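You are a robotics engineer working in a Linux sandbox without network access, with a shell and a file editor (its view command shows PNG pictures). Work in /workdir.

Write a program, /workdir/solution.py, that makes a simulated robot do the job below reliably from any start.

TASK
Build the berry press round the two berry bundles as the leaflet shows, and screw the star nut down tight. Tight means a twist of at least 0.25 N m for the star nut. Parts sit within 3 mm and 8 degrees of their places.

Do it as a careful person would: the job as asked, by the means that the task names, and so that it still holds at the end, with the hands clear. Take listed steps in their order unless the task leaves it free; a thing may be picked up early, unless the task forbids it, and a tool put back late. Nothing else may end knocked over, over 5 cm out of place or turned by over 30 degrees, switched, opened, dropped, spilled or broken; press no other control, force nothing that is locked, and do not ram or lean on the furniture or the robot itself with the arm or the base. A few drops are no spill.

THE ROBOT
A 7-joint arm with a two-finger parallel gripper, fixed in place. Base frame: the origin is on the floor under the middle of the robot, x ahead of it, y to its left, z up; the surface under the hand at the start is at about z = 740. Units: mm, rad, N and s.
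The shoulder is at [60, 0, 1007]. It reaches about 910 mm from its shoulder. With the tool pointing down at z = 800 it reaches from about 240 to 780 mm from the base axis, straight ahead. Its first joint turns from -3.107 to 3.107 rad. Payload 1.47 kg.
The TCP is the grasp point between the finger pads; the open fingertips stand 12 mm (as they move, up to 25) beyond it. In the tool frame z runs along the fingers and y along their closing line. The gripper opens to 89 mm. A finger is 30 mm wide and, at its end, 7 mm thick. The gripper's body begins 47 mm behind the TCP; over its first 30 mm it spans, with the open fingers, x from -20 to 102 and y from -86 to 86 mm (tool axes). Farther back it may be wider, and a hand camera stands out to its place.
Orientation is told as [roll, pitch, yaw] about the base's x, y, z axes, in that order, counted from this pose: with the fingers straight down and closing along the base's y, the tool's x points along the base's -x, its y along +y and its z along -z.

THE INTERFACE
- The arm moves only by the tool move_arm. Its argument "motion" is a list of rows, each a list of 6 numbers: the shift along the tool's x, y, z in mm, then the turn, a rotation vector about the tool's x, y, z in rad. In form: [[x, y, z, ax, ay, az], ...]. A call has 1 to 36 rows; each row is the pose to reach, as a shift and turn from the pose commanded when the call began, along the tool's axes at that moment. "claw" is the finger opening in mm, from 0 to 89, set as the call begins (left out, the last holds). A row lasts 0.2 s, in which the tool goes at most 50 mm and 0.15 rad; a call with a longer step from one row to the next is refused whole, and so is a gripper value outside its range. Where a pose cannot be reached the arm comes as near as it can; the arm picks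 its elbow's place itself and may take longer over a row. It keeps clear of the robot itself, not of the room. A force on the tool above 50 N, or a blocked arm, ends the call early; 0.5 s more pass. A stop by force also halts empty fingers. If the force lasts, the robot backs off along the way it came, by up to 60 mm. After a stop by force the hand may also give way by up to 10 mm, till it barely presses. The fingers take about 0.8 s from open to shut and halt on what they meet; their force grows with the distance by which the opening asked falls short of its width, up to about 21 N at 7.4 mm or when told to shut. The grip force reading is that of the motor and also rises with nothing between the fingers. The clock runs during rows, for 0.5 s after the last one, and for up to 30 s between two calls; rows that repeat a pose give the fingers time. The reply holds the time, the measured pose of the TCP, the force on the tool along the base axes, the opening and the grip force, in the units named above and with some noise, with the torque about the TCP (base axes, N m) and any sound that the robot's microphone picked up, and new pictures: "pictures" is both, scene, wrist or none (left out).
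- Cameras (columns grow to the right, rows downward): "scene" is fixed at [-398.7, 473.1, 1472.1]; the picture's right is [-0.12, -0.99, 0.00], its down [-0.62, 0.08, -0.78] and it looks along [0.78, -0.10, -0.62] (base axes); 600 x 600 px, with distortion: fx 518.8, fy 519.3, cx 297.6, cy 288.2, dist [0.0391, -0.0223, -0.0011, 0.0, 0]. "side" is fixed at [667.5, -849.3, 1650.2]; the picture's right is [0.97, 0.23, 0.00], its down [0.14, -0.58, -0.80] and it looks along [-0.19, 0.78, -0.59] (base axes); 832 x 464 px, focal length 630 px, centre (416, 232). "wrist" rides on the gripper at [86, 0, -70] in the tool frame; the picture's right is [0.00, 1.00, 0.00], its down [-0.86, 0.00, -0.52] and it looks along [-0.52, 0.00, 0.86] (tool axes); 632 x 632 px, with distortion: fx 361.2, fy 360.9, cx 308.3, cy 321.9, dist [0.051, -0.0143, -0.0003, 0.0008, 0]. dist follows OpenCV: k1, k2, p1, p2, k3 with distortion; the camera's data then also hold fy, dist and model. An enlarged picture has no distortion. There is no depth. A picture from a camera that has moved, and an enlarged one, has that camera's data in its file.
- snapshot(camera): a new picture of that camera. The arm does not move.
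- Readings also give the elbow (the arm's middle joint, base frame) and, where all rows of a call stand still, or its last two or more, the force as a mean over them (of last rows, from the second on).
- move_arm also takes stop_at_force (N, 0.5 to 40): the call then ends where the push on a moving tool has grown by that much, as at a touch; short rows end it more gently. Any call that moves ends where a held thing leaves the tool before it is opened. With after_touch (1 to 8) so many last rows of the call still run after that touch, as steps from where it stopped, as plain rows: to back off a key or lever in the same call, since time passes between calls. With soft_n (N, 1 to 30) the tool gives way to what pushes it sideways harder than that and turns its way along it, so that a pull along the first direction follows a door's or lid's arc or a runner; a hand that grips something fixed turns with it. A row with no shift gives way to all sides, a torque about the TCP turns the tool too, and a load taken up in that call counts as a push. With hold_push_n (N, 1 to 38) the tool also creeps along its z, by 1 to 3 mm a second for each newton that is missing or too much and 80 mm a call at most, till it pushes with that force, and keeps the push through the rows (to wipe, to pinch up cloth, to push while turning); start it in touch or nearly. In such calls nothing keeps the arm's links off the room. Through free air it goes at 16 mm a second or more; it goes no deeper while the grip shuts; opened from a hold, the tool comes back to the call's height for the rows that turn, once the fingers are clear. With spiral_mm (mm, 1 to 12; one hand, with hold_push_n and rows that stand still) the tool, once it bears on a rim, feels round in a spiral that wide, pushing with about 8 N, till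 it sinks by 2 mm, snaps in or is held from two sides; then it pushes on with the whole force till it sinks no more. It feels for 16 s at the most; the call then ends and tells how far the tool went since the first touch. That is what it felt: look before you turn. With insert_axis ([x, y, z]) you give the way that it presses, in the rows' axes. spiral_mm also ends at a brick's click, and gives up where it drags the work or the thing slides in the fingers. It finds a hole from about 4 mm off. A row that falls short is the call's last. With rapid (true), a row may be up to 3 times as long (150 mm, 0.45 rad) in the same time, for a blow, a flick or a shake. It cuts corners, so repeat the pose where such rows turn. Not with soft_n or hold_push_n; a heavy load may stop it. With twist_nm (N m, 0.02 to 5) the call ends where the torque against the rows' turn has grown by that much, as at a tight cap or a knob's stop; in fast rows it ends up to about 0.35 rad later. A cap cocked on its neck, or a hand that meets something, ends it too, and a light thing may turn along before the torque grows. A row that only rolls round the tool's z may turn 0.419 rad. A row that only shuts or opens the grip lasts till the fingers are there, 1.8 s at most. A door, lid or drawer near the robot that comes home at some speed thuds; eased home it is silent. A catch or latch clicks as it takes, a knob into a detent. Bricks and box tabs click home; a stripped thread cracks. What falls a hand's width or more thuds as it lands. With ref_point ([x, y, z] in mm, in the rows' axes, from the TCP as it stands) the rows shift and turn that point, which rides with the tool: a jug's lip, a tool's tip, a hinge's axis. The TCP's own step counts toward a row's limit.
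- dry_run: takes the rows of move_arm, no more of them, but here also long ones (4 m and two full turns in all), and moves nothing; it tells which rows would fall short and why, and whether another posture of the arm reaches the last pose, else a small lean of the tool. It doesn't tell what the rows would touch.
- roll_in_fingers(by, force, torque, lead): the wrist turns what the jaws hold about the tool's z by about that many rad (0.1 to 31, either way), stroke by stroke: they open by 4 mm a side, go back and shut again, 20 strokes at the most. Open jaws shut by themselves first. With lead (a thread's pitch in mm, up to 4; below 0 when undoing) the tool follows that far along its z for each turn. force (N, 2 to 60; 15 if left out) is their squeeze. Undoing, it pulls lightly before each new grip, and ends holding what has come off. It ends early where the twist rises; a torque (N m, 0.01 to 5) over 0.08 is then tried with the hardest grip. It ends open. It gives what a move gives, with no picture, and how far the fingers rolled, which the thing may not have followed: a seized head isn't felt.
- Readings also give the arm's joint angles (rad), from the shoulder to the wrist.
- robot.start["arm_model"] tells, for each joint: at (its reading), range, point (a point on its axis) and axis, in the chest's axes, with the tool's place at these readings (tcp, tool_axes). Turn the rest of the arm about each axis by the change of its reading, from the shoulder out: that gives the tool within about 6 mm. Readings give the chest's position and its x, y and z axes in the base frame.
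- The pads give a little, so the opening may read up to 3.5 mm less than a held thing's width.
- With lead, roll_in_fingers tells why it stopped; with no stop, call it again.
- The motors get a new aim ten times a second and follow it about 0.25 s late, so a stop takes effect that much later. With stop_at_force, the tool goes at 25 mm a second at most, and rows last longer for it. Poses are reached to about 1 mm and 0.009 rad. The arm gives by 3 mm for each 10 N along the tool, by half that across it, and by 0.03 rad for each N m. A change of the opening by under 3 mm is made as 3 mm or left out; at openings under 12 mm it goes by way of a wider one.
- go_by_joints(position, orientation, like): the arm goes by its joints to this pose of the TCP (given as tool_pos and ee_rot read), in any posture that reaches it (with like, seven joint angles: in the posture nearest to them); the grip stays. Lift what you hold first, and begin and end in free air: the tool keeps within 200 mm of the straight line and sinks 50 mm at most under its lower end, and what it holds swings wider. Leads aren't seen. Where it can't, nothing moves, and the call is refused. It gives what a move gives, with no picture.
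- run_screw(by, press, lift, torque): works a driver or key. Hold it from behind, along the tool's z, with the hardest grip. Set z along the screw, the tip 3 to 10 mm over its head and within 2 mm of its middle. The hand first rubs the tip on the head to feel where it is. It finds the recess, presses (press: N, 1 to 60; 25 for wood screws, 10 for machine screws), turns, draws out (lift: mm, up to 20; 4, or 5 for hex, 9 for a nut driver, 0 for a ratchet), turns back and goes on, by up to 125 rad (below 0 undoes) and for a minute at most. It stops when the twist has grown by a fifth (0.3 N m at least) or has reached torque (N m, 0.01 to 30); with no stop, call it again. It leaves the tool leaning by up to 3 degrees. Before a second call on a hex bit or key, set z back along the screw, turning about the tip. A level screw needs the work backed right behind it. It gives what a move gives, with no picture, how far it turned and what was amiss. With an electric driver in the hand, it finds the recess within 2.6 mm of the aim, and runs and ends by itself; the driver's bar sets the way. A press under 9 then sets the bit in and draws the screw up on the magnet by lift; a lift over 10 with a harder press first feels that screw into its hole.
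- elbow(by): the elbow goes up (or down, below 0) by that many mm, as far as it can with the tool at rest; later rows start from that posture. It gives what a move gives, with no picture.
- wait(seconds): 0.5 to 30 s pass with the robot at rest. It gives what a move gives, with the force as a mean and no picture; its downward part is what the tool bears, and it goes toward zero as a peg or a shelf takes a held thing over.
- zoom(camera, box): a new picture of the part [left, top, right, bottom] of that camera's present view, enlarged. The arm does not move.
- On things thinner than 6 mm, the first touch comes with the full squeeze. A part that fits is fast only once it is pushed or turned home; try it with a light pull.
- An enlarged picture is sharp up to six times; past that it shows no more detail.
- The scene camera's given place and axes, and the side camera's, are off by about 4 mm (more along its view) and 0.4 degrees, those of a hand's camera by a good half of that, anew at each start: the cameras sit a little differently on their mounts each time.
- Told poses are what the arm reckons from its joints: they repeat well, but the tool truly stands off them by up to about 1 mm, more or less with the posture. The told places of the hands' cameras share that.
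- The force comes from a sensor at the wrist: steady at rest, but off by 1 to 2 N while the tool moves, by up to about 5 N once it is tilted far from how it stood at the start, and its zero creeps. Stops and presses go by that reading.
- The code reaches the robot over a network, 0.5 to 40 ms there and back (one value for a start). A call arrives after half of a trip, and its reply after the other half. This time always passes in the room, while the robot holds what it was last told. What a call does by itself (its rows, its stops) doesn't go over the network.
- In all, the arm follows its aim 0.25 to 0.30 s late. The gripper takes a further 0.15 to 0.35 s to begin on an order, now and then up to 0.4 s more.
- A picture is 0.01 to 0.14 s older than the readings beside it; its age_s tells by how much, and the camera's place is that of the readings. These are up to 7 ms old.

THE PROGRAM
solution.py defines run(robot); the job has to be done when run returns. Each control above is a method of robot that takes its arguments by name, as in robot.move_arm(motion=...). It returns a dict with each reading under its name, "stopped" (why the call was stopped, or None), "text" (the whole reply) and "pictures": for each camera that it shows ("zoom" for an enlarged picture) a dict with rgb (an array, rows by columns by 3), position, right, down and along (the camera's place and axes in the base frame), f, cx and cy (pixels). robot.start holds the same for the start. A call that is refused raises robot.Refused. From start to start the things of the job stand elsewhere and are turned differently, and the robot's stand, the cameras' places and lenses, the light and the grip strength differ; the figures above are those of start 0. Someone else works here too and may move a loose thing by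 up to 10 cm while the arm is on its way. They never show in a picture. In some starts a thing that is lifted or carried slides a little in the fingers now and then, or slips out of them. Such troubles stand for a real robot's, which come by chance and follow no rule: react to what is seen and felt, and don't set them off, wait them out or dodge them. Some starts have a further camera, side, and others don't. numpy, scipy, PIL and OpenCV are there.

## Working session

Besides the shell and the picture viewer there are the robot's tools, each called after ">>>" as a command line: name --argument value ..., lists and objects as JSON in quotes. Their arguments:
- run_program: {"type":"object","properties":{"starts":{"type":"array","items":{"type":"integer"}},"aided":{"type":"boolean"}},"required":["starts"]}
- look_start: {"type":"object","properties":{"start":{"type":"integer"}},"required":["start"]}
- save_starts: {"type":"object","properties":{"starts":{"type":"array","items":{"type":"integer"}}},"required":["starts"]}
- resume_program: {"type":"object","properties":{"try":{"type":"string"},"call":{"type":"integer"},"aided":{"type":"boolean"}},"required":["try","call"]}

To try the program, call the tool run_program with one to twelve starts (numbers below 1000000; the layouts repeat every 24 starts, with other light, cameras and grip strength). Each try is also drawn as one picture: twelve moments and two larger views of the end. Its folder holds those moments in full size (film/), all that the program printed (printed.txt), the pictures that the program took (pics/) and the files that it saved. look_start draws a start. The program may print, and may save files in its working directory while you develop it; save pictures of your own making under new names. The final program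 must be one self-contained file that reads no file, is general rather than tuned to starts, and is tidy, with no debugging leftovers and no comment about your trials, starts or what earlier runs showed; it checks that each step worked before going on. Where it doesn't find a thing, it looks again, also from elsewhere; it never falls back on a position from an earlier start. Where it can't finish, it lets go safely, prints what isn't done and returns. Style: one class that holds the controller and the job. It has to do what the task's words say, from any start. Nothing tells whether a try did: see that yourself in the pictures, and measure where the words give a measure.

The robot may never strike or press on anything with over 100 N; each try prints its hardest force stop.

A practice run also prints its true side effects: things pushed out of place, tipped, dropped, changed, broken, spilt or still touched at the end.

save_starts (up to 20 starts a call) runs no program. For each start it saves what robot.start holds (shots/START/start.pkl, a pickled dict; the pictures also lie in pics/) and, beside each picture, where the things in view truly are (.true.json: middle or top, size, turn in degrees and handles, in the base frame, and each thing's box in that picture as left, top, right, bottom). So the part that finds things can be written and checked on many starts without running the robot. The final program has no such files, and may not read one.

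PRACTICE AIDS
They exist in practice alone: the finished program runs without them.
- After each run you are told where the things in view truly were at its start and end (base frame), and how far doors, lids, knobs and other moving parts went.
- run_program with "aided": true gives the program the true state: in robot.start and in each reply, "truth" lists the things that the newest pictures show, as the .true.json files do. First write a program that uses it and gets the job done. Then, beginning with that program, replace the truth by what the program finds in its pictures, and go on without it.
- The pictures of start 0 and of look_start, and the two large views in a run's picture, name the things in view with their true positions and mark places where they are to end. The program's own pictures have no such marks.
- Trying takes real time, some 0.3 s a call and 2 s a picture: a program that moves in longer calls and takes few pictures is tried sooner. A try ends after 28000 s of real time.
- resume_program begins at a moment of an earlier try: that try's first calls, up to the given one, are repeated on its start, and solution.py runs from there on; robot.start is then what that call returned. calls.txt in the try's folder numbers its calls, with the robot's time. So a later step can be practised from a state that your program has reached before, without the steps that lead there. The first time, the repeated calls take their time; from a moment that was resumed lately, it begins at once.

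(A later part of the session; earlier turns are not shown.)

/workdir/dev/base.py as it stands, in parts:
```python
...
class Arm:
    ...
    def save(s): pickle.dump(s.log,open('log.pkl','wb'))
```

View /tmp/ep0.png

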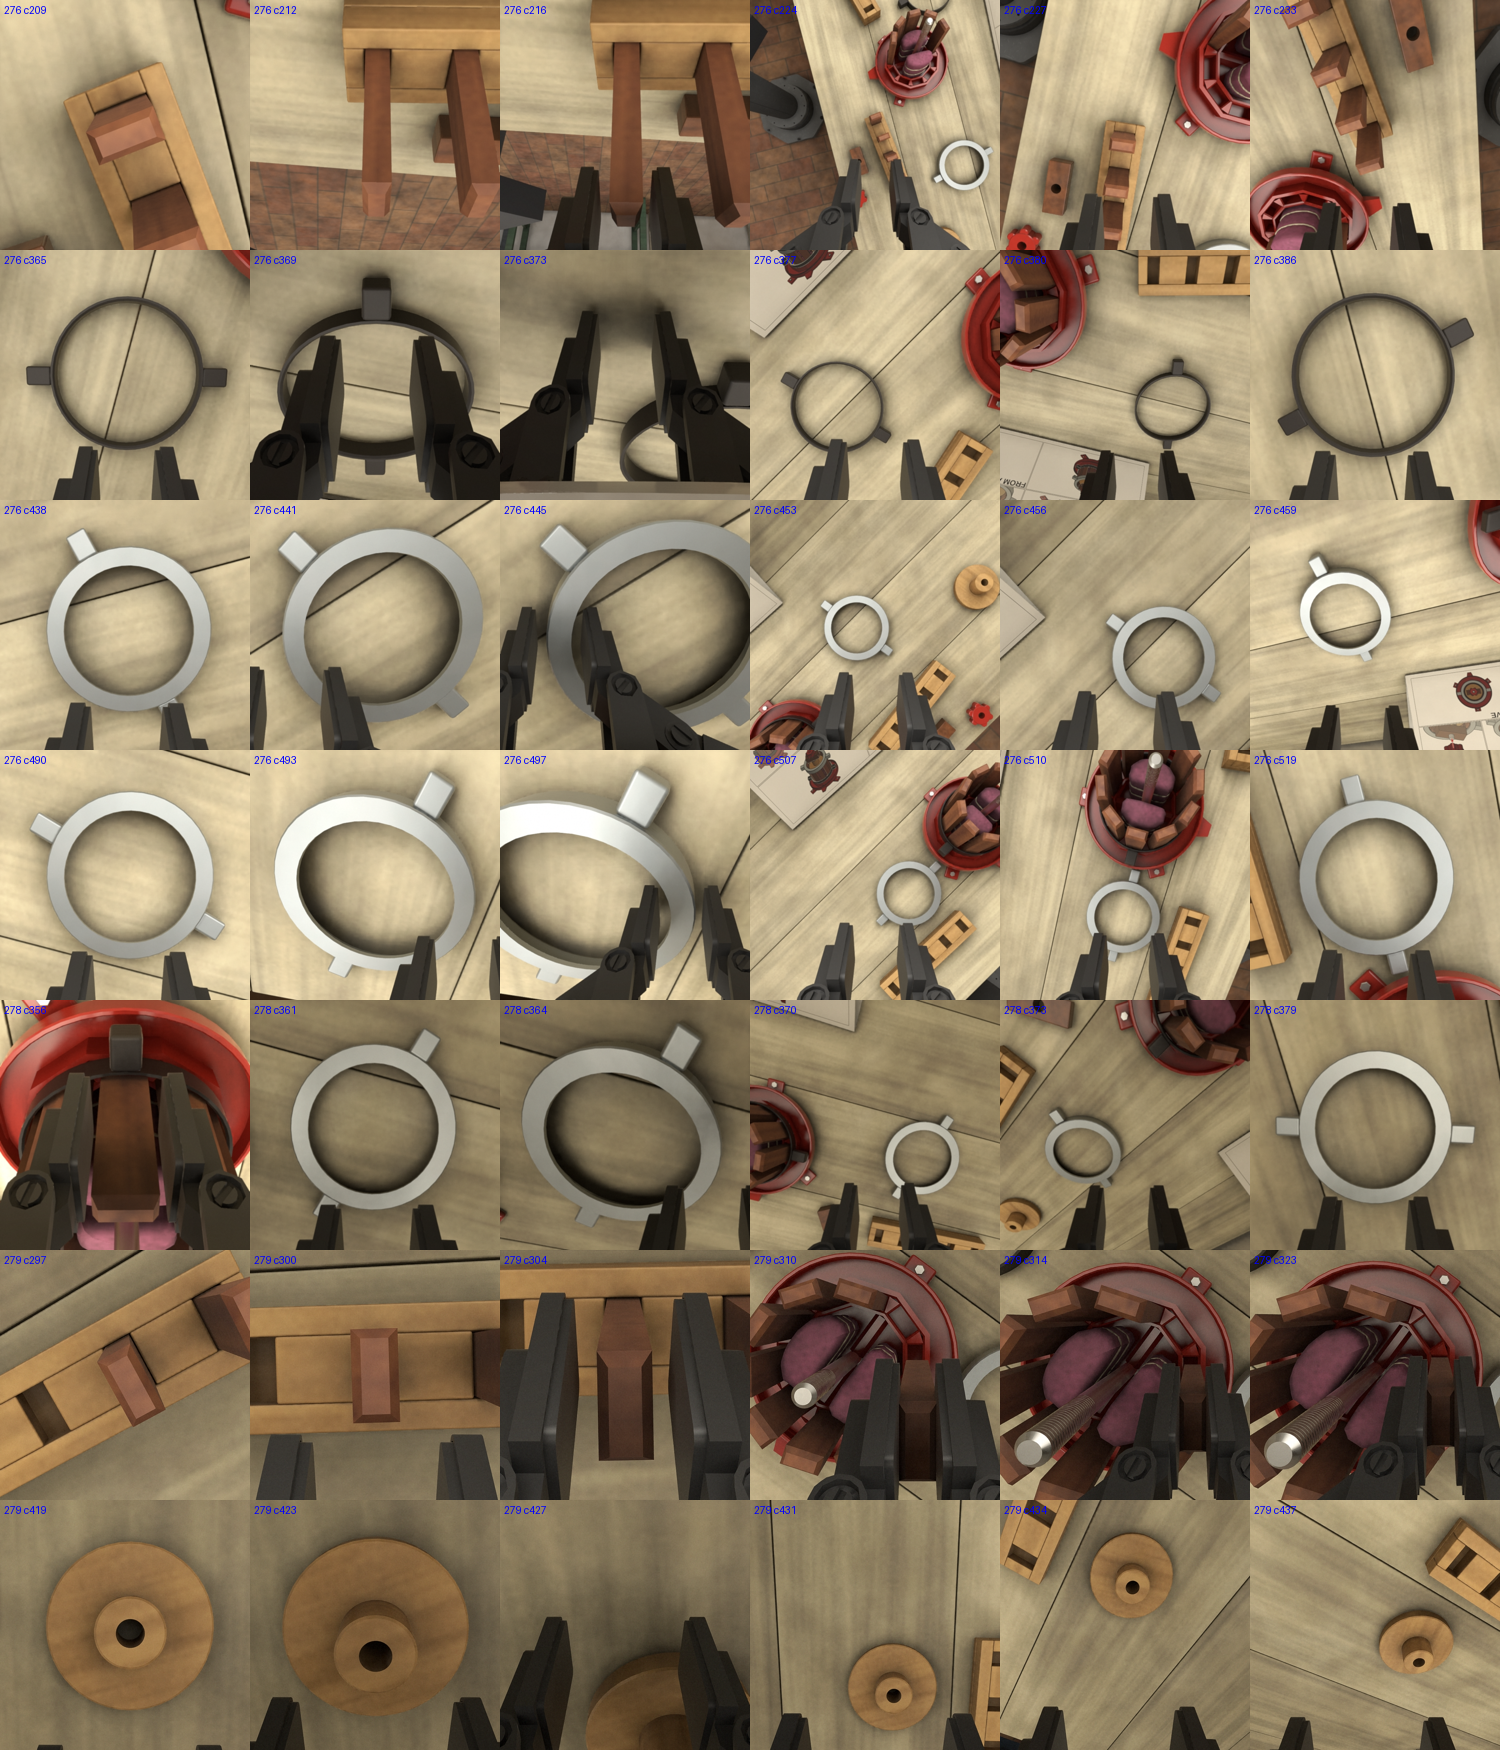

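View /tmp/ep1.png

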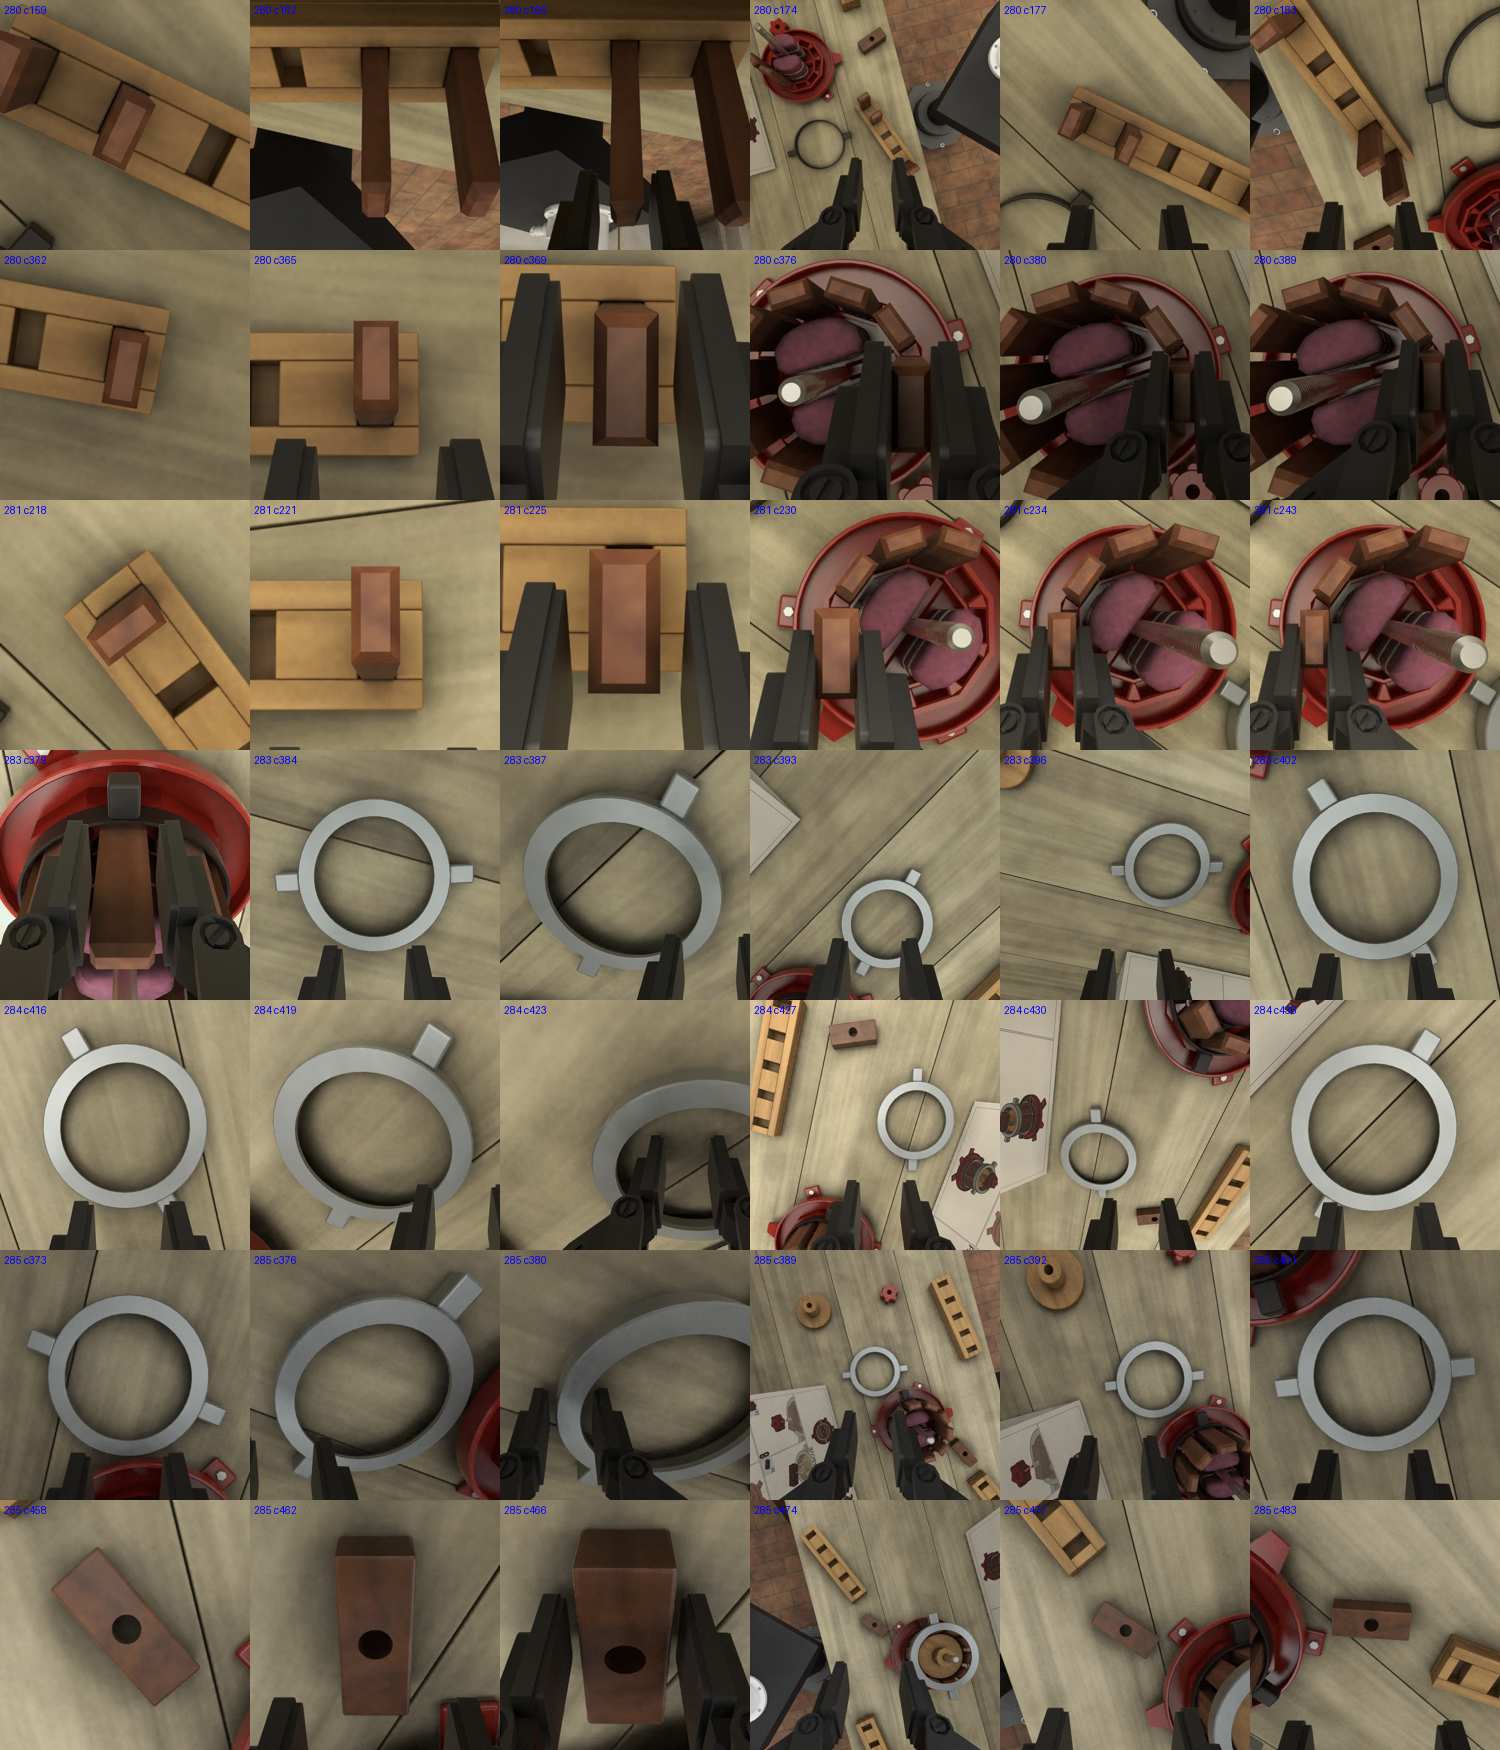

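>>> run_program --starts '[264,265,266,267,268,269,270,271,272,273,274,275]' --aided false

```text
start 264: the program ran to its end; ended at 992 s after 484 calls; force stops 0; side effects: none; picture: runs/039_start264/film.png
truly, at the start (base frame, mm): berry bundle middle [391.0, 761.0, 776.0], turned 166.0 degrees; berry bundle middle [95.0, 619.0, 776.0], turned -177.0 degrees; oak stave middle [129.0, 537.0, 798.0], turned -61.0 degrees; oak stave middle [151.0, 499.0, 798.0], turned -61.0 degrees; oak stave middle [172.0, 460.0, 798.0], turned -61.0 degrees; oak stave middle [193.0, 421.0, 798.0], turned -61.0 degrees; oak stave middle [214.0, 383.0, 798.0], turned -61.0 degrees; oak stave middle [491.0, 196.0, 798.0], turned -49.0 degrees; oak stave middle [519.0, 162.0, 798.0], turned -49.0 degrees; oak stave middle [548.0, 129.0, 798.0], turned -49.0 degrees; oak stave middle [577.0, 96.0, 798.0], turned -49.0 degrees; oak stave middle [606.0, 63.0, 798.0], turned -49.0 degrees; black hoop middle [412.0, 558.0, 747.0], turned -41.0 degrees; rimmed top hoop middle [734.0, 162.0, 748.0], turned 175.0 degrees; pressing plate middle [710.0, -74.0, 760.0], turned 98.0 degrees; pressing block middle [372.0, 250.0, 751.0], turned 55.0 degrees
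truly, at the end (base frame, mm): berry bundle middle [463.0, 357.0, 798.0], turned -45.0 degrees; berry bundle middle [429.0, 391.0, 798.0], turned 134.0 degrees; oak stave middle [497.0, 366.0, 812.0], turned 171.0 degrees; oak stave middle [454.0, 324.0, 812.0], turned -81.0 degrees; oak stave middle [394.0, 382.0, 812.0], turned 171.0 degrees; oak stave middle [437.0, 426.0, 812.0], turned -81.0 degrees; oak stave middle [469.0, 421.0, 812.0], turned -117.0 degrees; oak stave middle [408.0, 411.0, 812.0], turned 135.0 degrees; oak stave middle [399.0, 351.0, 812.0], turned 27.0 degrees; oak stave middle [422.0, 328.0, 812.0], turned 62.0 degrees; oak stave middle [482.0, 338.0, 812.0], turned -45.0 degrees; oak stave middle [492.0, 398.0, 812.0], turned 28.0 degrees; black hoop middle [446.0, 374.0, 787.0], turned -45.0 degrees; rimmed top hoop middle [446.0, 374.0, 857.0], turned 135.0 degrees; pressing plate middle [446.0, 375.0, 854.0], turned 142.0 degrees; pressing block middle [445.0, 375.0, 885.0], turned 135.0 degrees
The press is built and the star nut is tight.

start 265: the program ran to its end; ended at 979 s after 474 calls; force stops 0; side effects: none; picture: runs/039_start265/film.png
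truly, at the start (base frame, mm): berry bundle middle [351.0, 388.0, 776.0], turned -70.0 degrees; berry bundle middle [133.0, 670.0, 776.0], turned -39.0 degrees; oak stave middle [161.0, 546.0, 798.0], turned -30.0 degrees; oak stave middle [199.0, 524.0, 798.0], turned -30.0 degrees; oak stave middle [237.0, 502.0, 798.0], turned -30.0 degrees; oak stave middle [276.0, 480.0, 798.0], turned -30.0 degrees; oak stave middle [314.0, 458.0, 798.0], turned -30.0 degrees; oak stave middle [565.0, 110.0, 798.0], turned -52.0 degrees; oak stave middle [592.0, 75.0, 798.0], turned -52.0 degrees; oak stave middle [619.0, 40.0, 798.0], turned -52.0 degrees; oak stave middle [646.0, 5.0, 798.0], turned -52.0 degrees; oak stave middle [672.0, -30.0, 798.0], turned -52.0 degrees; black hoop middle [344.0, 708.0, 747.0], turned -63.0 degrees; rimmed top hoop middle [704.0, 268.0, 748.0], turned 103.0 degrees; pressing plate middle [835.0, 111.0, 760.0], turned -65.0 degrees; pressing block middle [385.0, 263.0, 751.0], turned -131.0 degrees
truly, at the end (base frame, mm): berry bundle middle [500.0, 391.0, 798.0], turned 135.0 degrees; berry bundle middle [533.0, 358.0, 798.0], turned -45.0 degrees; oak stave middle [525.0, 323.0, 812.0], turned -80.0 degrees; oak stave middle [492.0, 328.0, 812.0], turned -117.0 degrees; oak stave middle [465.0, 382.0, 812.0], turned -9.0 degrees; oak stave middle [480.0, 411.0, 812.0], turned -45.0 degrees; oak stave middle [508.0, 426.0, 812.0], turned -81.0 degrees; oak stave middle [539.0, 421.0, 812.0], turned 63.0 degrees; oak stave middle [470.0, 351.0, 812.0], turned 27.0 degrees; oak stave middle [553.0, 338.0, 812.0], turned -45.0 degrees; oak stave middle [567.0, 366.0, 812.0], turned -9.0 degrees; oak stave middle [563.0, 398.0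, 812.0], turned 27.0 degrees; black hoop middle [517.0, 374.0, 787.0], turned -45.0 degrees; rimmed top hoop middle [517.0, 375.0, 857.0], turned 135.0 degrees; pressing plate middle [517.0, 374.0, 854.0], turned -37.0 degrees; pressing block middle [516.0, 375.0, 885.0], turned -45.0 degrees
The press is built and the star nut is tight.

start 266: the program ran to its end; ended at 984 s after 475 calls; force stops 0; side effects: none; picture: runs/039_start266/film.png
truly, at the start (base frame, mm): berry bundle middle [408.0, 277.0, 776.0], turned -170.0 degrees; berry bundle middle [335.0, 370.0, 776.0], turned 57.0 degrees; oak stave middle [152.0, 540.0, 798.0], turned -54.0 degrees; oak stave middle [178.0, 504.0, 798.0], turned -54.0 degrees; oak stave middle [204.0, 469.0, 798.0], turned -54.0 degrees; oak stave middle [230.0, 433.0, 798.0], turned -54.0 degrees; oak stave middle [256.0, 397.0, 798.0], turned -54.0 degrees; oak stave middle [563.0, 121.0, 798.0], turned -71.0 degrees; oak stave middle [577.0, 80.0, 798.0], turned -71.0 degrees; oak stave middle [592.0, 38.0, 798.0], turned -71.0 degrees; oak stave middle [606.0, -3.0, 798.0], turned -71.0 degrees; oak stave middle [620.0, -45.0, 798.0], turned -71.0 degrees; black hoop middle [431.0, 477.0, 747.0], turned 35.0 degrees; rimmed top hoop middle [736.0, 214.0, 748.0], turned 43.0 degrees; pressing plate middle [868.0, 128.0, 760.0], turned 79.0 degrees; pressing block middle [464.0, 170.0, 751.0], turned 95.0 degrees
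truly, at the end (base frame, mm): berry bundle middle [500.0, 321.0, 798.0], turned 134.0 degrees; berry bundle middle [533.0, 287.0, 798.0], turned -46.0 degrees; oak stave middle [567.0, 296.0, 812.0], turned 171.0 degrees; oak stave middle [465.0, 312.0, 812.0], turned 172.0 degrees; oak stave middle [480.0, 341.0, 812.0], turned -45.0 degrees; oak stave middle [508.0, 356.0, 812.0], turned -81.0 degrees; oak stave middle [540.0, 350.0, 812.0], turned -117.0 degrees; oak stave middle [471.0, 280.0, 812.0], turned 27.0 degrees; oak stave middle [492.0, 258.0, 812.0], turned -117.0 degrees; oak stave middle [525.0, 253.0, 812.0], turned -80.0 degrees; oak stave middle [553.0, 267.0, 812.0], turned -45.0 degrees; oak stave middle [562.0, 328.0, 812.0], turned 27.0 degrees; black hoop middle [516.0, 305.0, 787.0], turned -45.0 degrees; rimmed top hoop middle [517.0, 304.0, 857.0], turned 135.0 degrees; pressing plate middle [517.0, 303.0, 854.0], turned 99.0 degrees; pressing block middle [516.0, 304.0, 885.0], turned 135.0 degrees
The press is built and the star nut is tight.

start 267: the program ran to its end; ended at 959 s after 459 calls; force stops 0; side effects: none; picture: runs/039_start267/film.png
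truly, at the start (base frame, mm): berry bundle middle [186.0, 579.0, 776.0], turned -123.0 degrees; berry bundle middle [523.0, 421.0, 776.0], turned 62.0 degrees; oak stave middle [232.0, 364.0, 798.0], turned -43.0 degrees; oak stave middle [264.0, 334.0, 798.0], turned -43.0 degrees; oak stave middle [296.0, 304.0, 798.0], turned -43.0 degrees; oak stave middle [329.0, 274.0, 798.0], turned -43.0 degrees; oak stave middle [361.0, 244.0, 798.0], turned -43.0 degrees; oak stave middle [578.0, 102.0, 798.0], turned -45.0 degrees; oak stave middle [609.0, 71.0, 798.0], turned -45.0 degrees; oak stave middle [640.0, 39.0, 798.0], turned -45.0 degrees; oak stave middle [671.0, 8.0, 798.0], turned -45.0 degrees; oak stave middle [701.0, -23.0, 798.0], turned -45.0 degrees; black hoop middle [358.0, 503.0, 747.0], turned -25.0 degrees; rimmed top hoop middle [707.0, 200.0, 748.0], turned -118.0 degrees; pressing plate middle [849.0, 125.0, 760.0], turned 50.0 degrees; pressing block middle [165.0, 485.0, 751.0], turned -150.0 degrees
truly, at the end (base frame, mm): berry bundle middle [499.0, 321.0, 798.0], turned 135.0 degrees; berry bundle middle [532.0, 287.0, 798.0], turned -45.0 degrees; oak stave middle [470.0, 281.0, 812.0], turned -153.0 degrees; oak stave middle [465.0, 312.0, 812.0], turned -9.0 degrees; oak stave middle [508.0, 355.0, 812.0], turned -81.0 degrees; oak stave middle [540.0, 350.0, 812.0], turned -118.0 degrees; oak stave middle [479.0, 340.0, 812.0], turned -45.0 degrees; oak stave middle [493.0, 257.0, 812.0], turned 63.0 degrees; oak stave middle [524.0, 253.0, 812.0], turned 99.0 degrees; oak stave middle [553.0, 267.0, 812.0], turned -45.0 degrees; oak stave middle [568.0, 296.0, 812.0], turned -9.0 degrees; oak stave middle [563.0, 328.0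, 812.0], turned 27.0 degrees; black hoop middle [516.0, 304.0, 787.0], turned -46.0 degrees; rimmed top hoop middle [516.0, 304.0, 857.0], turned -45.0 degrees; pressing plate middle [516.0, 305.0, 854.0], turned 56.0 degrees; pressing block middle [516.0, 304.0, 885.0], turned 135.0 degrees
The press is built and the star nut is tight.

start 268: the program ran to its end; ended at 1076 s after 537 calls; force stops 0; side effects: none; picture: runs/039_start268/film.png
truly, at the start (base frame, mm): berry bundle middle [122.0, 731.0, 776.0], turned 65.0 degrees; berry bundle middle [95.0, 450.0, 776.0], turned -148.0 degrees; oak stave middle [160.0, 483.0, 798.0], turned -37.0 degrees; oak stave middle [195.0, 457.0, 798.0], turned -37.0 degrees; oak stave middle [231.0, 431.0, 798.0], turned -37.0 degrees; oak stave middle [266.0, 405.0, 798.0], turned -37.0 degrees; oak stave middle [302.0, 379.0, 798.0], turned -37.0 degrees; oak stave middle [472.0, 132.0, 798.0], turned -40.0 degrees; oak stave middle [506.0, 104.0, 798.0], turned -40.0 degrees; oak stave middle [540.0, 76.0, 798.0], turned -40.0 degrees; oak stave middle [574.0, 48.0, 798.0], turned -40.0 degrees; oak stave middle [608.0, 20.0, 798.0], turned -40.0 degrees; black hoop middle [283.0, 614.0, 747.0], turned 72.0 degrees; rimmed top hoop middle [635.0, 235.0, 748.0], turned 62.0 degrees; pressing plate middle [776.0, 69.0, 760.0], turned 167.0 degrees; pressing block middle [183.0, 342.0, 751.0], turned -169.0 degrees
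truly, at the end (base frame, mm): berry bundle middle [463.0, 358.0, 798.0], turned -45.0 degrees; berry bundle middle [429.0, 391.0, 798.0], turned 135.0 degrees; oak stave middle [482.0, 338.0, 812.0], turned -45.0 degrees; oak stave middle [422.0, 329.0, 812.0], turned -117.0 degrees; oak stave middle [399.0, 352.0, 812.0], turned -153.0 degrees; oak stave middle [409.0, 412.0, 812.0], turned -45.0 degrees; oak stave middle [437.0, 426.0, 812.0], turned -81.0 degrees; oak stave middle [469.0, 421.0, 812.0], turned 63.0 degrees; oak stave middle [394.0, 383.0, 812.0], turned -9.0 degrees; oak stave middle [454.0, 323.0, 812.0], turned 99.0 degrees; oak stave middle [497.0, 367.0, 812.0], turned -9.0 degrees; oak stave middle [492.0, 398.0, 812.0], turned 27.0 degrees; black hoop middle [446.0, 375.0, 787.0], turned 135.0 degrees; rimmed top hoop middle [446.0, 375.0, 857.0], turned 135.0 degrees; pressing plate middle [446.0, 375.0, 854.0], turned -141.0 degrees; pressing block middle [447.0, 374.0, 885.0], turned 135.0 degrees
The press is built and the star nut is tight.

start 269: the program ran to its end; ended at 1481 s after 754 calls; force stops 0; side effects: none; picture: runs/039_start269/film.png
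truly, at the start (base frame, mm): berry bundle middle [574.0, 413.0, 776.0], turned 115.0 degrees; berry bundle middle [204.0, 505.0, 776.0], turned 178.0 degrees; oak stave middle [309.0, 413.0, 798.0], turned -39.0 degrees; oak stave middle [343.0, 385.0, 798.0], turned -39.0 degrees; oak stave middle [377.0, 357.0, 798.0], turned -39.0 degrees; oak stave middle [412.0, 330.0, 798.0], turned -39.0 degrees; oak stave middle [446.0, 302.0, 798.0], turned -39.0 degrees; oak stave middle [742.0, 33.0, 798.0], turned -65.0 degrees; oak stave middle [761.0, -7.0, 798.0], turned -65.0 degrees; oak stave middle [780.0, -46.0, 798.0], turned -65.0 degrees; oak stave middle [798.0, -86.0, 798.0], turned -65.0 degrees; oak stave middle [817.0, -126.0, 798.0], turned -65.0 degrees; black hoop middle [385.0, 622.0, 747.0], turned -129.0 degrees; rimmed top hoop middle [885.0, 97.0, 748.0], turned 54.0 degrees; pressing plate middle [718.0, 158.0, 760.0], turned 138.0 degrees; pressing block middle [536.0, 356.0, 751.0], turned 136.0 degrees
truly, at the end (base frame, mm): berry bundle middle [606.0, 285.0, 798.0], turned 135.0 degrees; berry bundle middle [639.0, 251.0, 798.0], turned -45.0 degrees; oak stave middle [586.0, 305.0, 812.0], turned 135.0 degrees; oak stave middle [646.0, 316.0, 812.0], turned -117.0 degrees; oak stave middle [614.0, 320.0, 812.0], turned 99.0 degrees; oak stave middle [571.0, 276.0, 812.0], turned -9.0 degrees; oak stave middle [576.0, 245.0, 812.0], turned 27.0 degrees; oak stave middle [598.0, 223.0, 812.0], turned -116.0 degrees; oak stave middle [631.0, 218.0, 812.0], turned -81.0 degrees; oak stave middle [659.0, 232.0, 812.0], turned -44.0 degrees; oak stave middle [673.0, 261.0, 812.0], turned -8.0 degrees; oak stave middle [668.0, 292.0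, 812.0], turned 27.0 degrees; black hoop middle [622.0, 269.0, 787.0], turned -45.0 degrees; rimmed top hoop middle [622.0, 270.0, 857.0], turned 135.0 degrees; pressing plate middle [622.0, 269.0, 854.0], turned 152.0 degrees; pressing block middle [622.0, 269.0, 885.0], turned 135.0 degrees
Not finished: the nut does not get tight. Still to do: tightening the nut.

start 270: the program ran to its end; ended at 1037 s after 506 calls; force stops 0; side effects: none; picture: runs/039_start270/film.png
truly, at the start (base frame, mm): berry bundle middle [495.0, 646.0, 776.0], turned -18.0 degrees; berry bundle middle [256.0, 610.0, 776.0], turned -73.0 degrees; oak stave middle [207.0, 521.0, 798.0], turned -63.0 degrees; oak stave middle [227.0, 482.0, 798.0], turned -63.0 degrees; oak stave middle [248.0, 443.0, 798.0], turned -63.0 degrees; oak stave middle [268.0, 404.0, 798.0], turned -63.0 degrees; oak stave middle [288.0, 365.0, 798.0], turned -63.0 degrees; oak stave middle [610.0, 0.0, 798.0], turned -50.0 degrees; oak stave middle [638.0, -34.0, 798.0], turned -50.0 degrees; oak stave middle [666.0, -67.0, 798.0], turned -50.0 degrees; oak stave middle [694.0, -101.0, 798.0], turned -50.0 degrees; oak stave middle [722.0, -135.0, 798.0], turned -50.0 degrees; black hoop middle [476.0, 454.0, 747.0], turned -55.0 degrees; rimmed top hoop middle [688.0, 192.0, 748.0], turned -138.0 degrees; pressing plate middle [762.0, 51.0, 760.0], turned -73.0 degrees; pressing block middle [390.0, 234.0, 751.0], turned -172.0 degrees
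truly, at the end (base frame, mm): berry bundle middle [568.0, 252.0, 798.0], turned -45.0 degrees; berry bundle middle [535.0, 286.0, 798.0], turned 134.0 degrees; oak stave middle [506.0, 245.0, 812.0], turned -153.0 degrees; oak stave middle [500.0, 277.0, 812.0], turned 171.0 degrees; oak stave middle [515.0, 305.0, 812.0], turned -45.0 degrees; oak stave middle [543.0, 320.0, 812.0], turned -81.0 degrees; oak stave middle [575.0, 315.0, 812.0], turned -117.0 degrees; oak stave middle [528.0, 222.0, 812.0], turned 63.0 degrees; oak stave middle [560.0, 217.0, 812.0], turned 99.0 degrees; oak stave middle [588.0, 231.0, 812.0], turned -46.0 degrees; oak stave middle [602.0, 260.0, 812.0], turned -9.0 degrees; oak stave middle [598.0, 292.0, 812.0], turned 27.0 degrees; black hoop middle [551.0, 268.0, 787.0], turned -45.0 degrees; rimmed top hoop middle [552.0, 268.0, 857.0], turned -45.0 degrees; pressing plate middle [552.0, 268.0, 854.0], turned -43.0 degrees; pressing block middle [551.0, 269.0, 885.0], turned 135.0 degrees
The press is built and the star nut is tight.

start 271: the program ran to its end; ended at 1007 s after 491 calls; force stops 0; side effects: none; picture: runs/039_start271/film.png
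truly, at the start (base frame, mm): berry bundle middle [183.0, 357.0, 776.0], turned -4.0 degrees; berry bundle middle [558.0, 474.0, 776.0], turned 67.0 degrees; oak stave middle [131.0, 536.0, 798.0], turned -36.0 degrees; oak stave middle [167.0, 511.0, 798.0], turned -36.0 degrees; oak stave middle [203.0, 485.0, 798.0], turned -36.0 degrees; oak stave middle [239.0, 459.0, 798.0], turned -36.0 degrees; oak stave middle [274.0, 434.0, 798.0], turned -36.0 degrees; oak stave middle [434.0, 135.0, 798.0], turned -27.0 degrees; oak stave middle [473.0, 115.0, 798.0], turned -27.0 degrees; oak stave middle [512.0, 95.0, 798.0], turned -27.0 degrees; oak stave middle [551.0, 75.0, 798.0], turned -27.0 degrees; oak stave middle [590.0, 55.0, 798.0], turned -27.0 degrees; black hoop middle [426.0, 564.0, 747.0], turned 143.0 degrees; rimmed top hoop middle [639.0, 251.0, 748.0], turned -7.0 degrees; pressing plate middle [715.0, 14.0, 760.0], turned -107.0 degrees; pressing block middle [114.0, 441.0, 751.0], turned -67.0 degrees
truly, at the end (base frame, mm): berry bundle middle [464.0, 356.0, 798.0], turned 135.0 degrees; berry bundle middle [497.0, 322.0, 798.0], turned -45.0 degrees; oak stave middle [527.0, 363.0, 812.0], turned -153.0 degrees; oak stave middle [518.0, 302.0, 812.0], turned 135.0 degrees; oak stave middle [490.0, 288.0, 812.0], turned -80.0 degrees; oak stave middle [435.0, 315.0, 812.0], turned -153.0 degrees; oak stave middle [430.0, 347.0, 812.0], turned 171.0 degrees; oak stave middle [504.0, 385.0, 812.0], turned 63.0 degrees; oak stave middle [473.0, 391.0, 812.0], turned -81.0 degrees; oak stave middle [444.0, 376.0, 812.0], turned 135.0 degrees; oak stave middle [458.0, 293.0, 812.0], turned 63.0 degrees; oak stave middle [532.0, 331.0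, 812.0], turned -9.0 degrees; black hoop middle [481.0, 339.0, 787.0], turned 135.0 degrees; rimmed top hoop middle [481.0, 339.0, 857.0], turned -45.0 degrees; pressing plate middle [481.0, 340.0, 854.0], turned -78.0 degrees; pressing block middle [480.0, 339.0, 885.0], turned -45.0 degrees
The press is built and the star nut is tight.

start 272: the program ran to its end; ended at 1006 s after 484 calls; force stops 0; side effects: none; picture: runs/039_start272/film.png
truly, at the start (base frame, mm): berry bundle middle [171.0, 344.0, 776.0], turned 59.0 degrees; berry bundle middle [113.0, 598.0, 776.0], turned -39.0 degrees; oak stave middle [172.0, 463.0, 798.0], turned -48.0 degrees; oak stave middle [201.0, 430.0, 798.0], turned -48.0 degrees; oak stave middle [230.0, 397.0, 798.0], turned -48.0 degrees; oak stave middle [260.0, 365.0, 798.0], turned -48.0 degrees; oak stave middle [289.0, 332.0, 798.0], turned -48.0 degrees; oak stave middle [525.0, 60.0, 798.0], turned -45.0 degrees; oak stave middle [557.0, 29.0, 798.0], turned -45.0 degrees; oak stave middle [588.0, -3.0, 798.0], turned -45.0 degrees; oak stave middle [619.0, -34.0, 798.0], turned -45.0 degrees; oak stave middle [650.0, -65.0, 798.0], turned -45.0 degrees; black hoop middle [428.0, 426.0, 747.0], turned -167.0 degrees; rimmed top hoop middle [730.0, 195.0, 748.0], turned 45.0 degrees; pressing plate middle [862.0, 110.0, 760.0], turned -68.0 degrees; pressing block middle [347.0, 273.0, 751.0], turned -178.0 degrees
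truly, at the end (base frame, mm): berry bundle middle [499.0, 321.0, 798.0], turned 135.0 degrees; berry bundle middle [533.0, 287.0, 798.0], turned -46.0 degrees; oak stave middle [492.0, 257.0, 812.0], turned -117.0 degrees; oak stave middle [465.0, 312.0, 812.0], turned 171.0 degrees; oak stave middle [479.0, 340.0, 812.0], turned -45.0 degrees; oak stave middle [508.0, 355.0, 812.0], turned -81.0 degrees; oak stave middle [540.0, 350.0, 812.0], turned -117.0 degrees; oak stave middle [470.0, 280.0, 812.0], turned 27.0 degrees; oak stave middle [525.0, 253.0, 812.0], turned 100.0 degrees; oak stave middle [553.0, 267.0, 812.0], turned -46.0 degrees; oak stave middle [568.0, 296.0, 812.0], turned -9.0 degrees; oak stave middle [562.0, 327.0, 812.0], turned 27.0 degrees; black hoop middle [516.0, 304.0, 787.0], turned 135.0 degrees; rimmed top hoop middle [517.0, 305.0, 857.0], turned 135.0 degrees; pressing plate middle [517.0, 303.0, 854.0], turned -44.0 degrees; pressing block middle [516.0, 304.0, 885.0], turned 135.0 degrees
The press is built and the star nut is tight.

start 273: the program ran to its end; ended at 1005 s after 484 calls; force stops 0; side effects: none; picture: runs/039_start273/film.png
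truly, at the start (base frame, mm): berry bundle middle [284.0, 240.0, 776.0], turned -113.0 degrees; berry bundle middle [134.0, 454.0, 776.0], turned -77.0 degrees; oak stave middle [230.0, 430.0, 798.0], turned -51.0 degrees; oak stave middle [258.0, 396.0, 798.0], turned -51.0 degrees; oak stave middle [286.0, 362.0, 798.0], turned -51.0 degrees; oak stave middle [314.0, 328.0, 798.0], turned -51.0 degrees; oak stave middle [342.0, 294.0, 798.0], turned -51.0 degrees; oak stave middle [606.0, 42.0, 798.0], turned -43.0 degrees; oak stave middle [638.0, 12.0, 798.0], turned -43.0 degrees; oak stave middle [670.0, -18.0, 798.0], turned -43.0 degrees; oak stave middle [703.0, -48.0, 798.0], turned -43.0 degrees; oak stave middle [735.0, -78.0, 798.0], turned -43.0 degrees; black hoop middle [491.0, 461.0, 747.0], turned 38.0 degrees; rimmed top hoop middle [744.0, 111.0, 748.0], turned 36.0 degrees; pressing plate middle [836.0, -35.0, 760.0], turned -79.0 degrees; pressing block middle [465.0, 151.0, 751.0], turned -11.0 degrees
truly, at the end (base frame, mm): berry bundle middle [568.0, 251.0, 798.0], turned -46.0 degrees; berry bundle middle [535.0, 285.0, 798.0], turned 134.0 degrees; oak stave middle [505.0, 244.0, 812.0], turned -153.0 degrees; oak stave middle [500.0, 276.0, 812.0], turned 171.0 degrees; oak stave middle [515.0, 304.0, 812.0], turned -44.0 degrees; oak stave middle [544.0, 320.0, 812.0], turned -80.0 degrees; oak stave middle [575.0, 315.0, 812.0], turned -116.0 degrees; oak stave middle [528.0, 222.0, 812.0], turned 62.0 degrees; oak stave middle [560.0, 217.0, 812.0], turned 99.0 degrees; oak stave middle [588.0, 231.0, 812.0], turned -45.0 degrees; oak stave middle [603.0, 260.0, 812.0], turned -10.0 degrees; oak stave middle [598.0, 292.0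, 812.0], turned 28.0 degrees; black hoop middle [552.0, 268.0, 787.0], turned -45.0 degrees; rimmed top hoop middle [553.0, 267.0, 857.0], turned 135.0 degrees; pressing plate middle [552.0, 268.0, 854.0], turned -35.0 degrees; pressing block middle [551.0, 268.0, 885.0], turned -45.0 degrees
The press is built and the star nut is tight.

start 274: the program ran to its end; ended at 1011 s after 474 calls; force stops 0; side effects: none; picture: runs/039_start274/film.png
truly, at the start (base frame, mm): berry bundle middle [235.0, 316.0, 776.0], turned -25.0 degrees; berry bundle middle [267.0, 625.0, 776.0], turned -160.0 degrees; oak stave middle [186.0, 499.0, 798.0], turned -49.0 degrees; oak stave middle [215.0, 465.0, 798.0], turned -49.0 degrees; oak stave middle [244.0, 432.0, 798.0], turned -49.0 degrees; oak stave middle [273.0, 399.0, 798.0], turned -49.0 degrees; oak stave middle [302.0, 366.0, 798.0], turned -49.0 degrees; oak stave middle [599.0, 44.0, 798.0], turned -45.0 degrees; oak stave middle [630.0, 13.0, 798.0], turned -45.0 degrees; oak stave middle [661.0, -18.0, 798.0], turned -45.0 degrees; oak stave middle [692.0, -49.0, 798.0], turned -45.0 degrees; oak stave middle [723.0, -80.0, 798.0], turned -45.0 degrees; black hoop middle [429.0, 541.0, 747.0], turned -68.0 degrees; rimmed top hoop middle [753.0, 104.0, 748.0], turned -92.0 degrees; pressing plate middle [885.0, -134.0, 760.0], turned -173.0 degrees; pressing block middle [347.0, 280.0, 751.0], turned -101.0 degrees
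truly, at the end (base frame, mm): berry bundle middle [535.0, 285.0, 798.0], turned 135.0 degrees; berry bundle middle [568.0, 252.0, 798.0], turned -45.0 degrees; oak stave middle [505.0, 245.0, 812.0], turned -153.0 degrees; oak stave middle [501.0, 276.0, 812.0], turned 171.0 degrees; oak stave middle [514.0, 305.0, 812.0], turned -45.0 degrees; oak stave middle [543.0, 320.0, 812.0], turned -81.0 degrees; oak stave middle [576.0, 314.0, 812.0], turned -117.0 degrees; oak stave middle [528.0, 222.0, 812.0], turned 64.0 degrees; oak stave middle [560.0, 217.0, 812.0], turned 99.0 degrees; oak stave middle [588.0, 232.0, 812.0], turned -46.0 degrees; oak stave middle [603.0, 260.0, 812.0], turned -9.0 degrees; oak stave middle [598.0, 292.0, 812.0], turned 27.0 degrees; black hoop middle [552.0, 269.0, 787.0], turned -45.0 degrees; rimmed top hoop middle [551.0, 267.0, 857.0], turned -45.0 degrees; pressing plate middle [552.0, 269.0, 854.0], turned -133.0 degrees; pressing block middle [551.0, 268.0, 885.0], turned 135.0 degrees
The press is built and the star nut is tight.

start 275: the program ran to its end; ended at 1091 s after 520 calls; force stops 0; side effects: none; picture: runs/039_start275/film.png
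truly, at the start (base frame, mm): berry bundle middle [253.0, 343.0, 776.0], turned -143.0 degrees; berry bundle middle [225.0, 494.0, 776.0], turned -120.0 degrees; oak stave middle [319.0, 374.0, 798.0], turned -47.0 degrees; oak stave middle [349.0, 342.0, 798.0], turned -47.0 degrees; oak stave middle [378.0, 310.0, 798.0], turned -47.0 degrees; oak stave middle [408.0, 277.0, 798.0], turned -47.0 degrees; oak stave middle [438.0, 245.0, 798.0], turned -47.0 degrees; oak stave middle [662.0, 6.0, 798.0], turned -45.0 degrees; oak stave middle [693.0, -25.0, 798.0], turned -45.0 degrees; oak stave middle [724.0, -56.0, 798.0], turned -45.0 degrees; oak stave middle [756.0, -87.0, 798.0], turned -45.0 degrees; oak stave middle [787.0, -118.0, 798.0], turned -45.0 degrees; black hoop middle [487.0, 543.0, 747.0], turned 53.0 degrees; rimmed top hoop middle [732.0, 92.0, 748.0], turned 136.0 degrees; pressing plate middle [870.0, -17.0, 760.0], turned 160.0 degrees; pressing block middle [528.0, 4.0, 751.0], turned -52.0 degrees
truly, at the end (base frame, mm): berry bundle middle [605.0, 215.0, 798.0], turned 135.0 degrees; berry bundle middle [639.0, 181.0, 798.0], turned -46.0 degrees; oak stave middle [576.0, 175.0, 812.0], turned -153.0 degrees; oak stave middle [585.0, 235.0, 812.0], turned -45.0 degrees; oak stave middle [645.0, 245.0, 812.0], turned -117.0 degrees; oak stave middle [614.0, 249.0, 812.0], turned 99.0 degrees; oak stave middle [571.0, 206.0, 812.0], turned -9.0 degrees; oak stave middle [599.0, 152.0, 812.0], turned -117.0 degrees; oak stave middle [631.0, 147.0, 812.0], turned -81.0 degrees; oak stave middle [659.0, 161.0, 812.0], turned -45.0 degrees; oak stave middle [673.0, 189.0, 812.0], turned -9.0 degrees; oak stave middle [669.0, 222.0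, 812.0], turned 27.0 degrees; black hoop middle [622.0, 198.0, 787.0], turned -45.0 degrees; rimmed top hoop middle [622.0, 198.0, 857.0], turned 136.0 degrees; pressing plate middle [622.0, 198.0, 854.0], turned -179.0 degrees; pressing block middle [623.0, 198.0, 885.0], turned -45.0 degrees
The press is built and the star nut is tight.
```

```bash
cd /workdir; tail -60 runs/039_start269/calls.txt | awk '{printf "%s:%s:%s  ", $1,$2,$4} END{print ""}'; python dev/episodes.py 039; python - <<'E'
import glob,os
from PIL import Image, ImageDraw
folder='/workdir/runs/039_start269'
calls=[l.split() for l in open(folder+'/calls.txt')]
z=[c[0] for c in calls if c[3]=='zoom']
fs=sorted(glob.glob(folder+'/pics/*_zoom.png'),key=lambda f:int(os.path.basename(f).split('_')[0]))
sel=list(zip(z,fs))[-12:]
S=400;m=Image.new('RGB',(4*S,3*S))
for k,(n,f) in enumerate(sel):
    i=Image.open(f).convert('RGB');i.thumbnail((S,S));ImageDraw.Draw(i).text((4,4),n,fill=(0,0,255));m.paste(i,(k%4*S,k//4*S))
m.save('/tmp/f2.png')
E
```

```text
691:1298.0:move_arm  692:1301.3:go_by_joints  693:1302.4:wait  694:1302.4:zoom  695:1310.3:go_by_joints  696:1311.4:go_by_joints  697:1312.5:wait  698:1312.5:zoom  699:1313.6:move_arm  700:1316.0:move_arm  701:1317.0:wait  702:1317.1:zoom  703:1319.0:move_arm  704:1321.0:move_arm  705:1322.3:go_by_joints  706:1327.8:move_arm  707:1333.2:move_arm  708:1338.6:move_arm  709:1340.3:move_arm  710:1341.4:go_by_joints  711:1342.4:wait  712:1342.5:zoom  713:1343.5:move_arm  714:1346.5:move_arm  715:1347.7:move_arm  716:1349.4:move_arm  717:1351.5:go_by_joints  718:1352.5:wait  719:1352.6:zoom  720:1357.8:go_by_joints  721:1358.8:move_arm  722:1359.9:wait  723:1359.9:zoom  724:1360.8:move_arm  725:1363.4:move_arm  726:1364.4:wait  727:1364.5:zoom  728:1366.6:move_arm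  729:1368.4:move_arm  730:1370.2:go_by_joints  731:1372.2:go_by_joints  732:1373.3:wait  733:1373.3:zoom  734:1374.8:move_arm  735:1376.2:move_arm  736:1378.4:move_arm  737:1385.8:move_arm  738:1389.0:move_arm  739:1390.7:move_arm  740:1444.0:roll_in_fingers  741:1463.2:roll_in_fingers  742:1465.3:roll_in_fingers  743:1467.4:roll_in_fingers  744:1469.5:roll_in_fingers  745:1471.5:roll_in_fingers  746:1473.6:roll_in_fingers  747:1475.7:roll_in_fingers  748:1477.5:move_arm  749:1478.5:move_arm  750:1481.4:move_arm  
runs/039_start264 484 []
runs/039_start265 473 []
runs/039_start266 474 []
runs/039_start267 459 []
runs/039_start268 537 [(186, 306.8, 4, 1084), (376, 626.5, 4, 1096)]
runs/039_start269 750 [(40, 68.7, 4, 1169), (439, 798.9, 4, 1097), (594, 1095.2, 4, 1032), (660, 1205.6, 4, 1170)]
runs/039_start270 506 [(66, 112.8, 4, 1170)]
runs/039_start271 491 []
runs/039_start272 484 []
runs/039_start273 484 []
runs/039_start274 474 [(364, 640.7, 4, 1169)]
runs/039_start275 520 []
8
```

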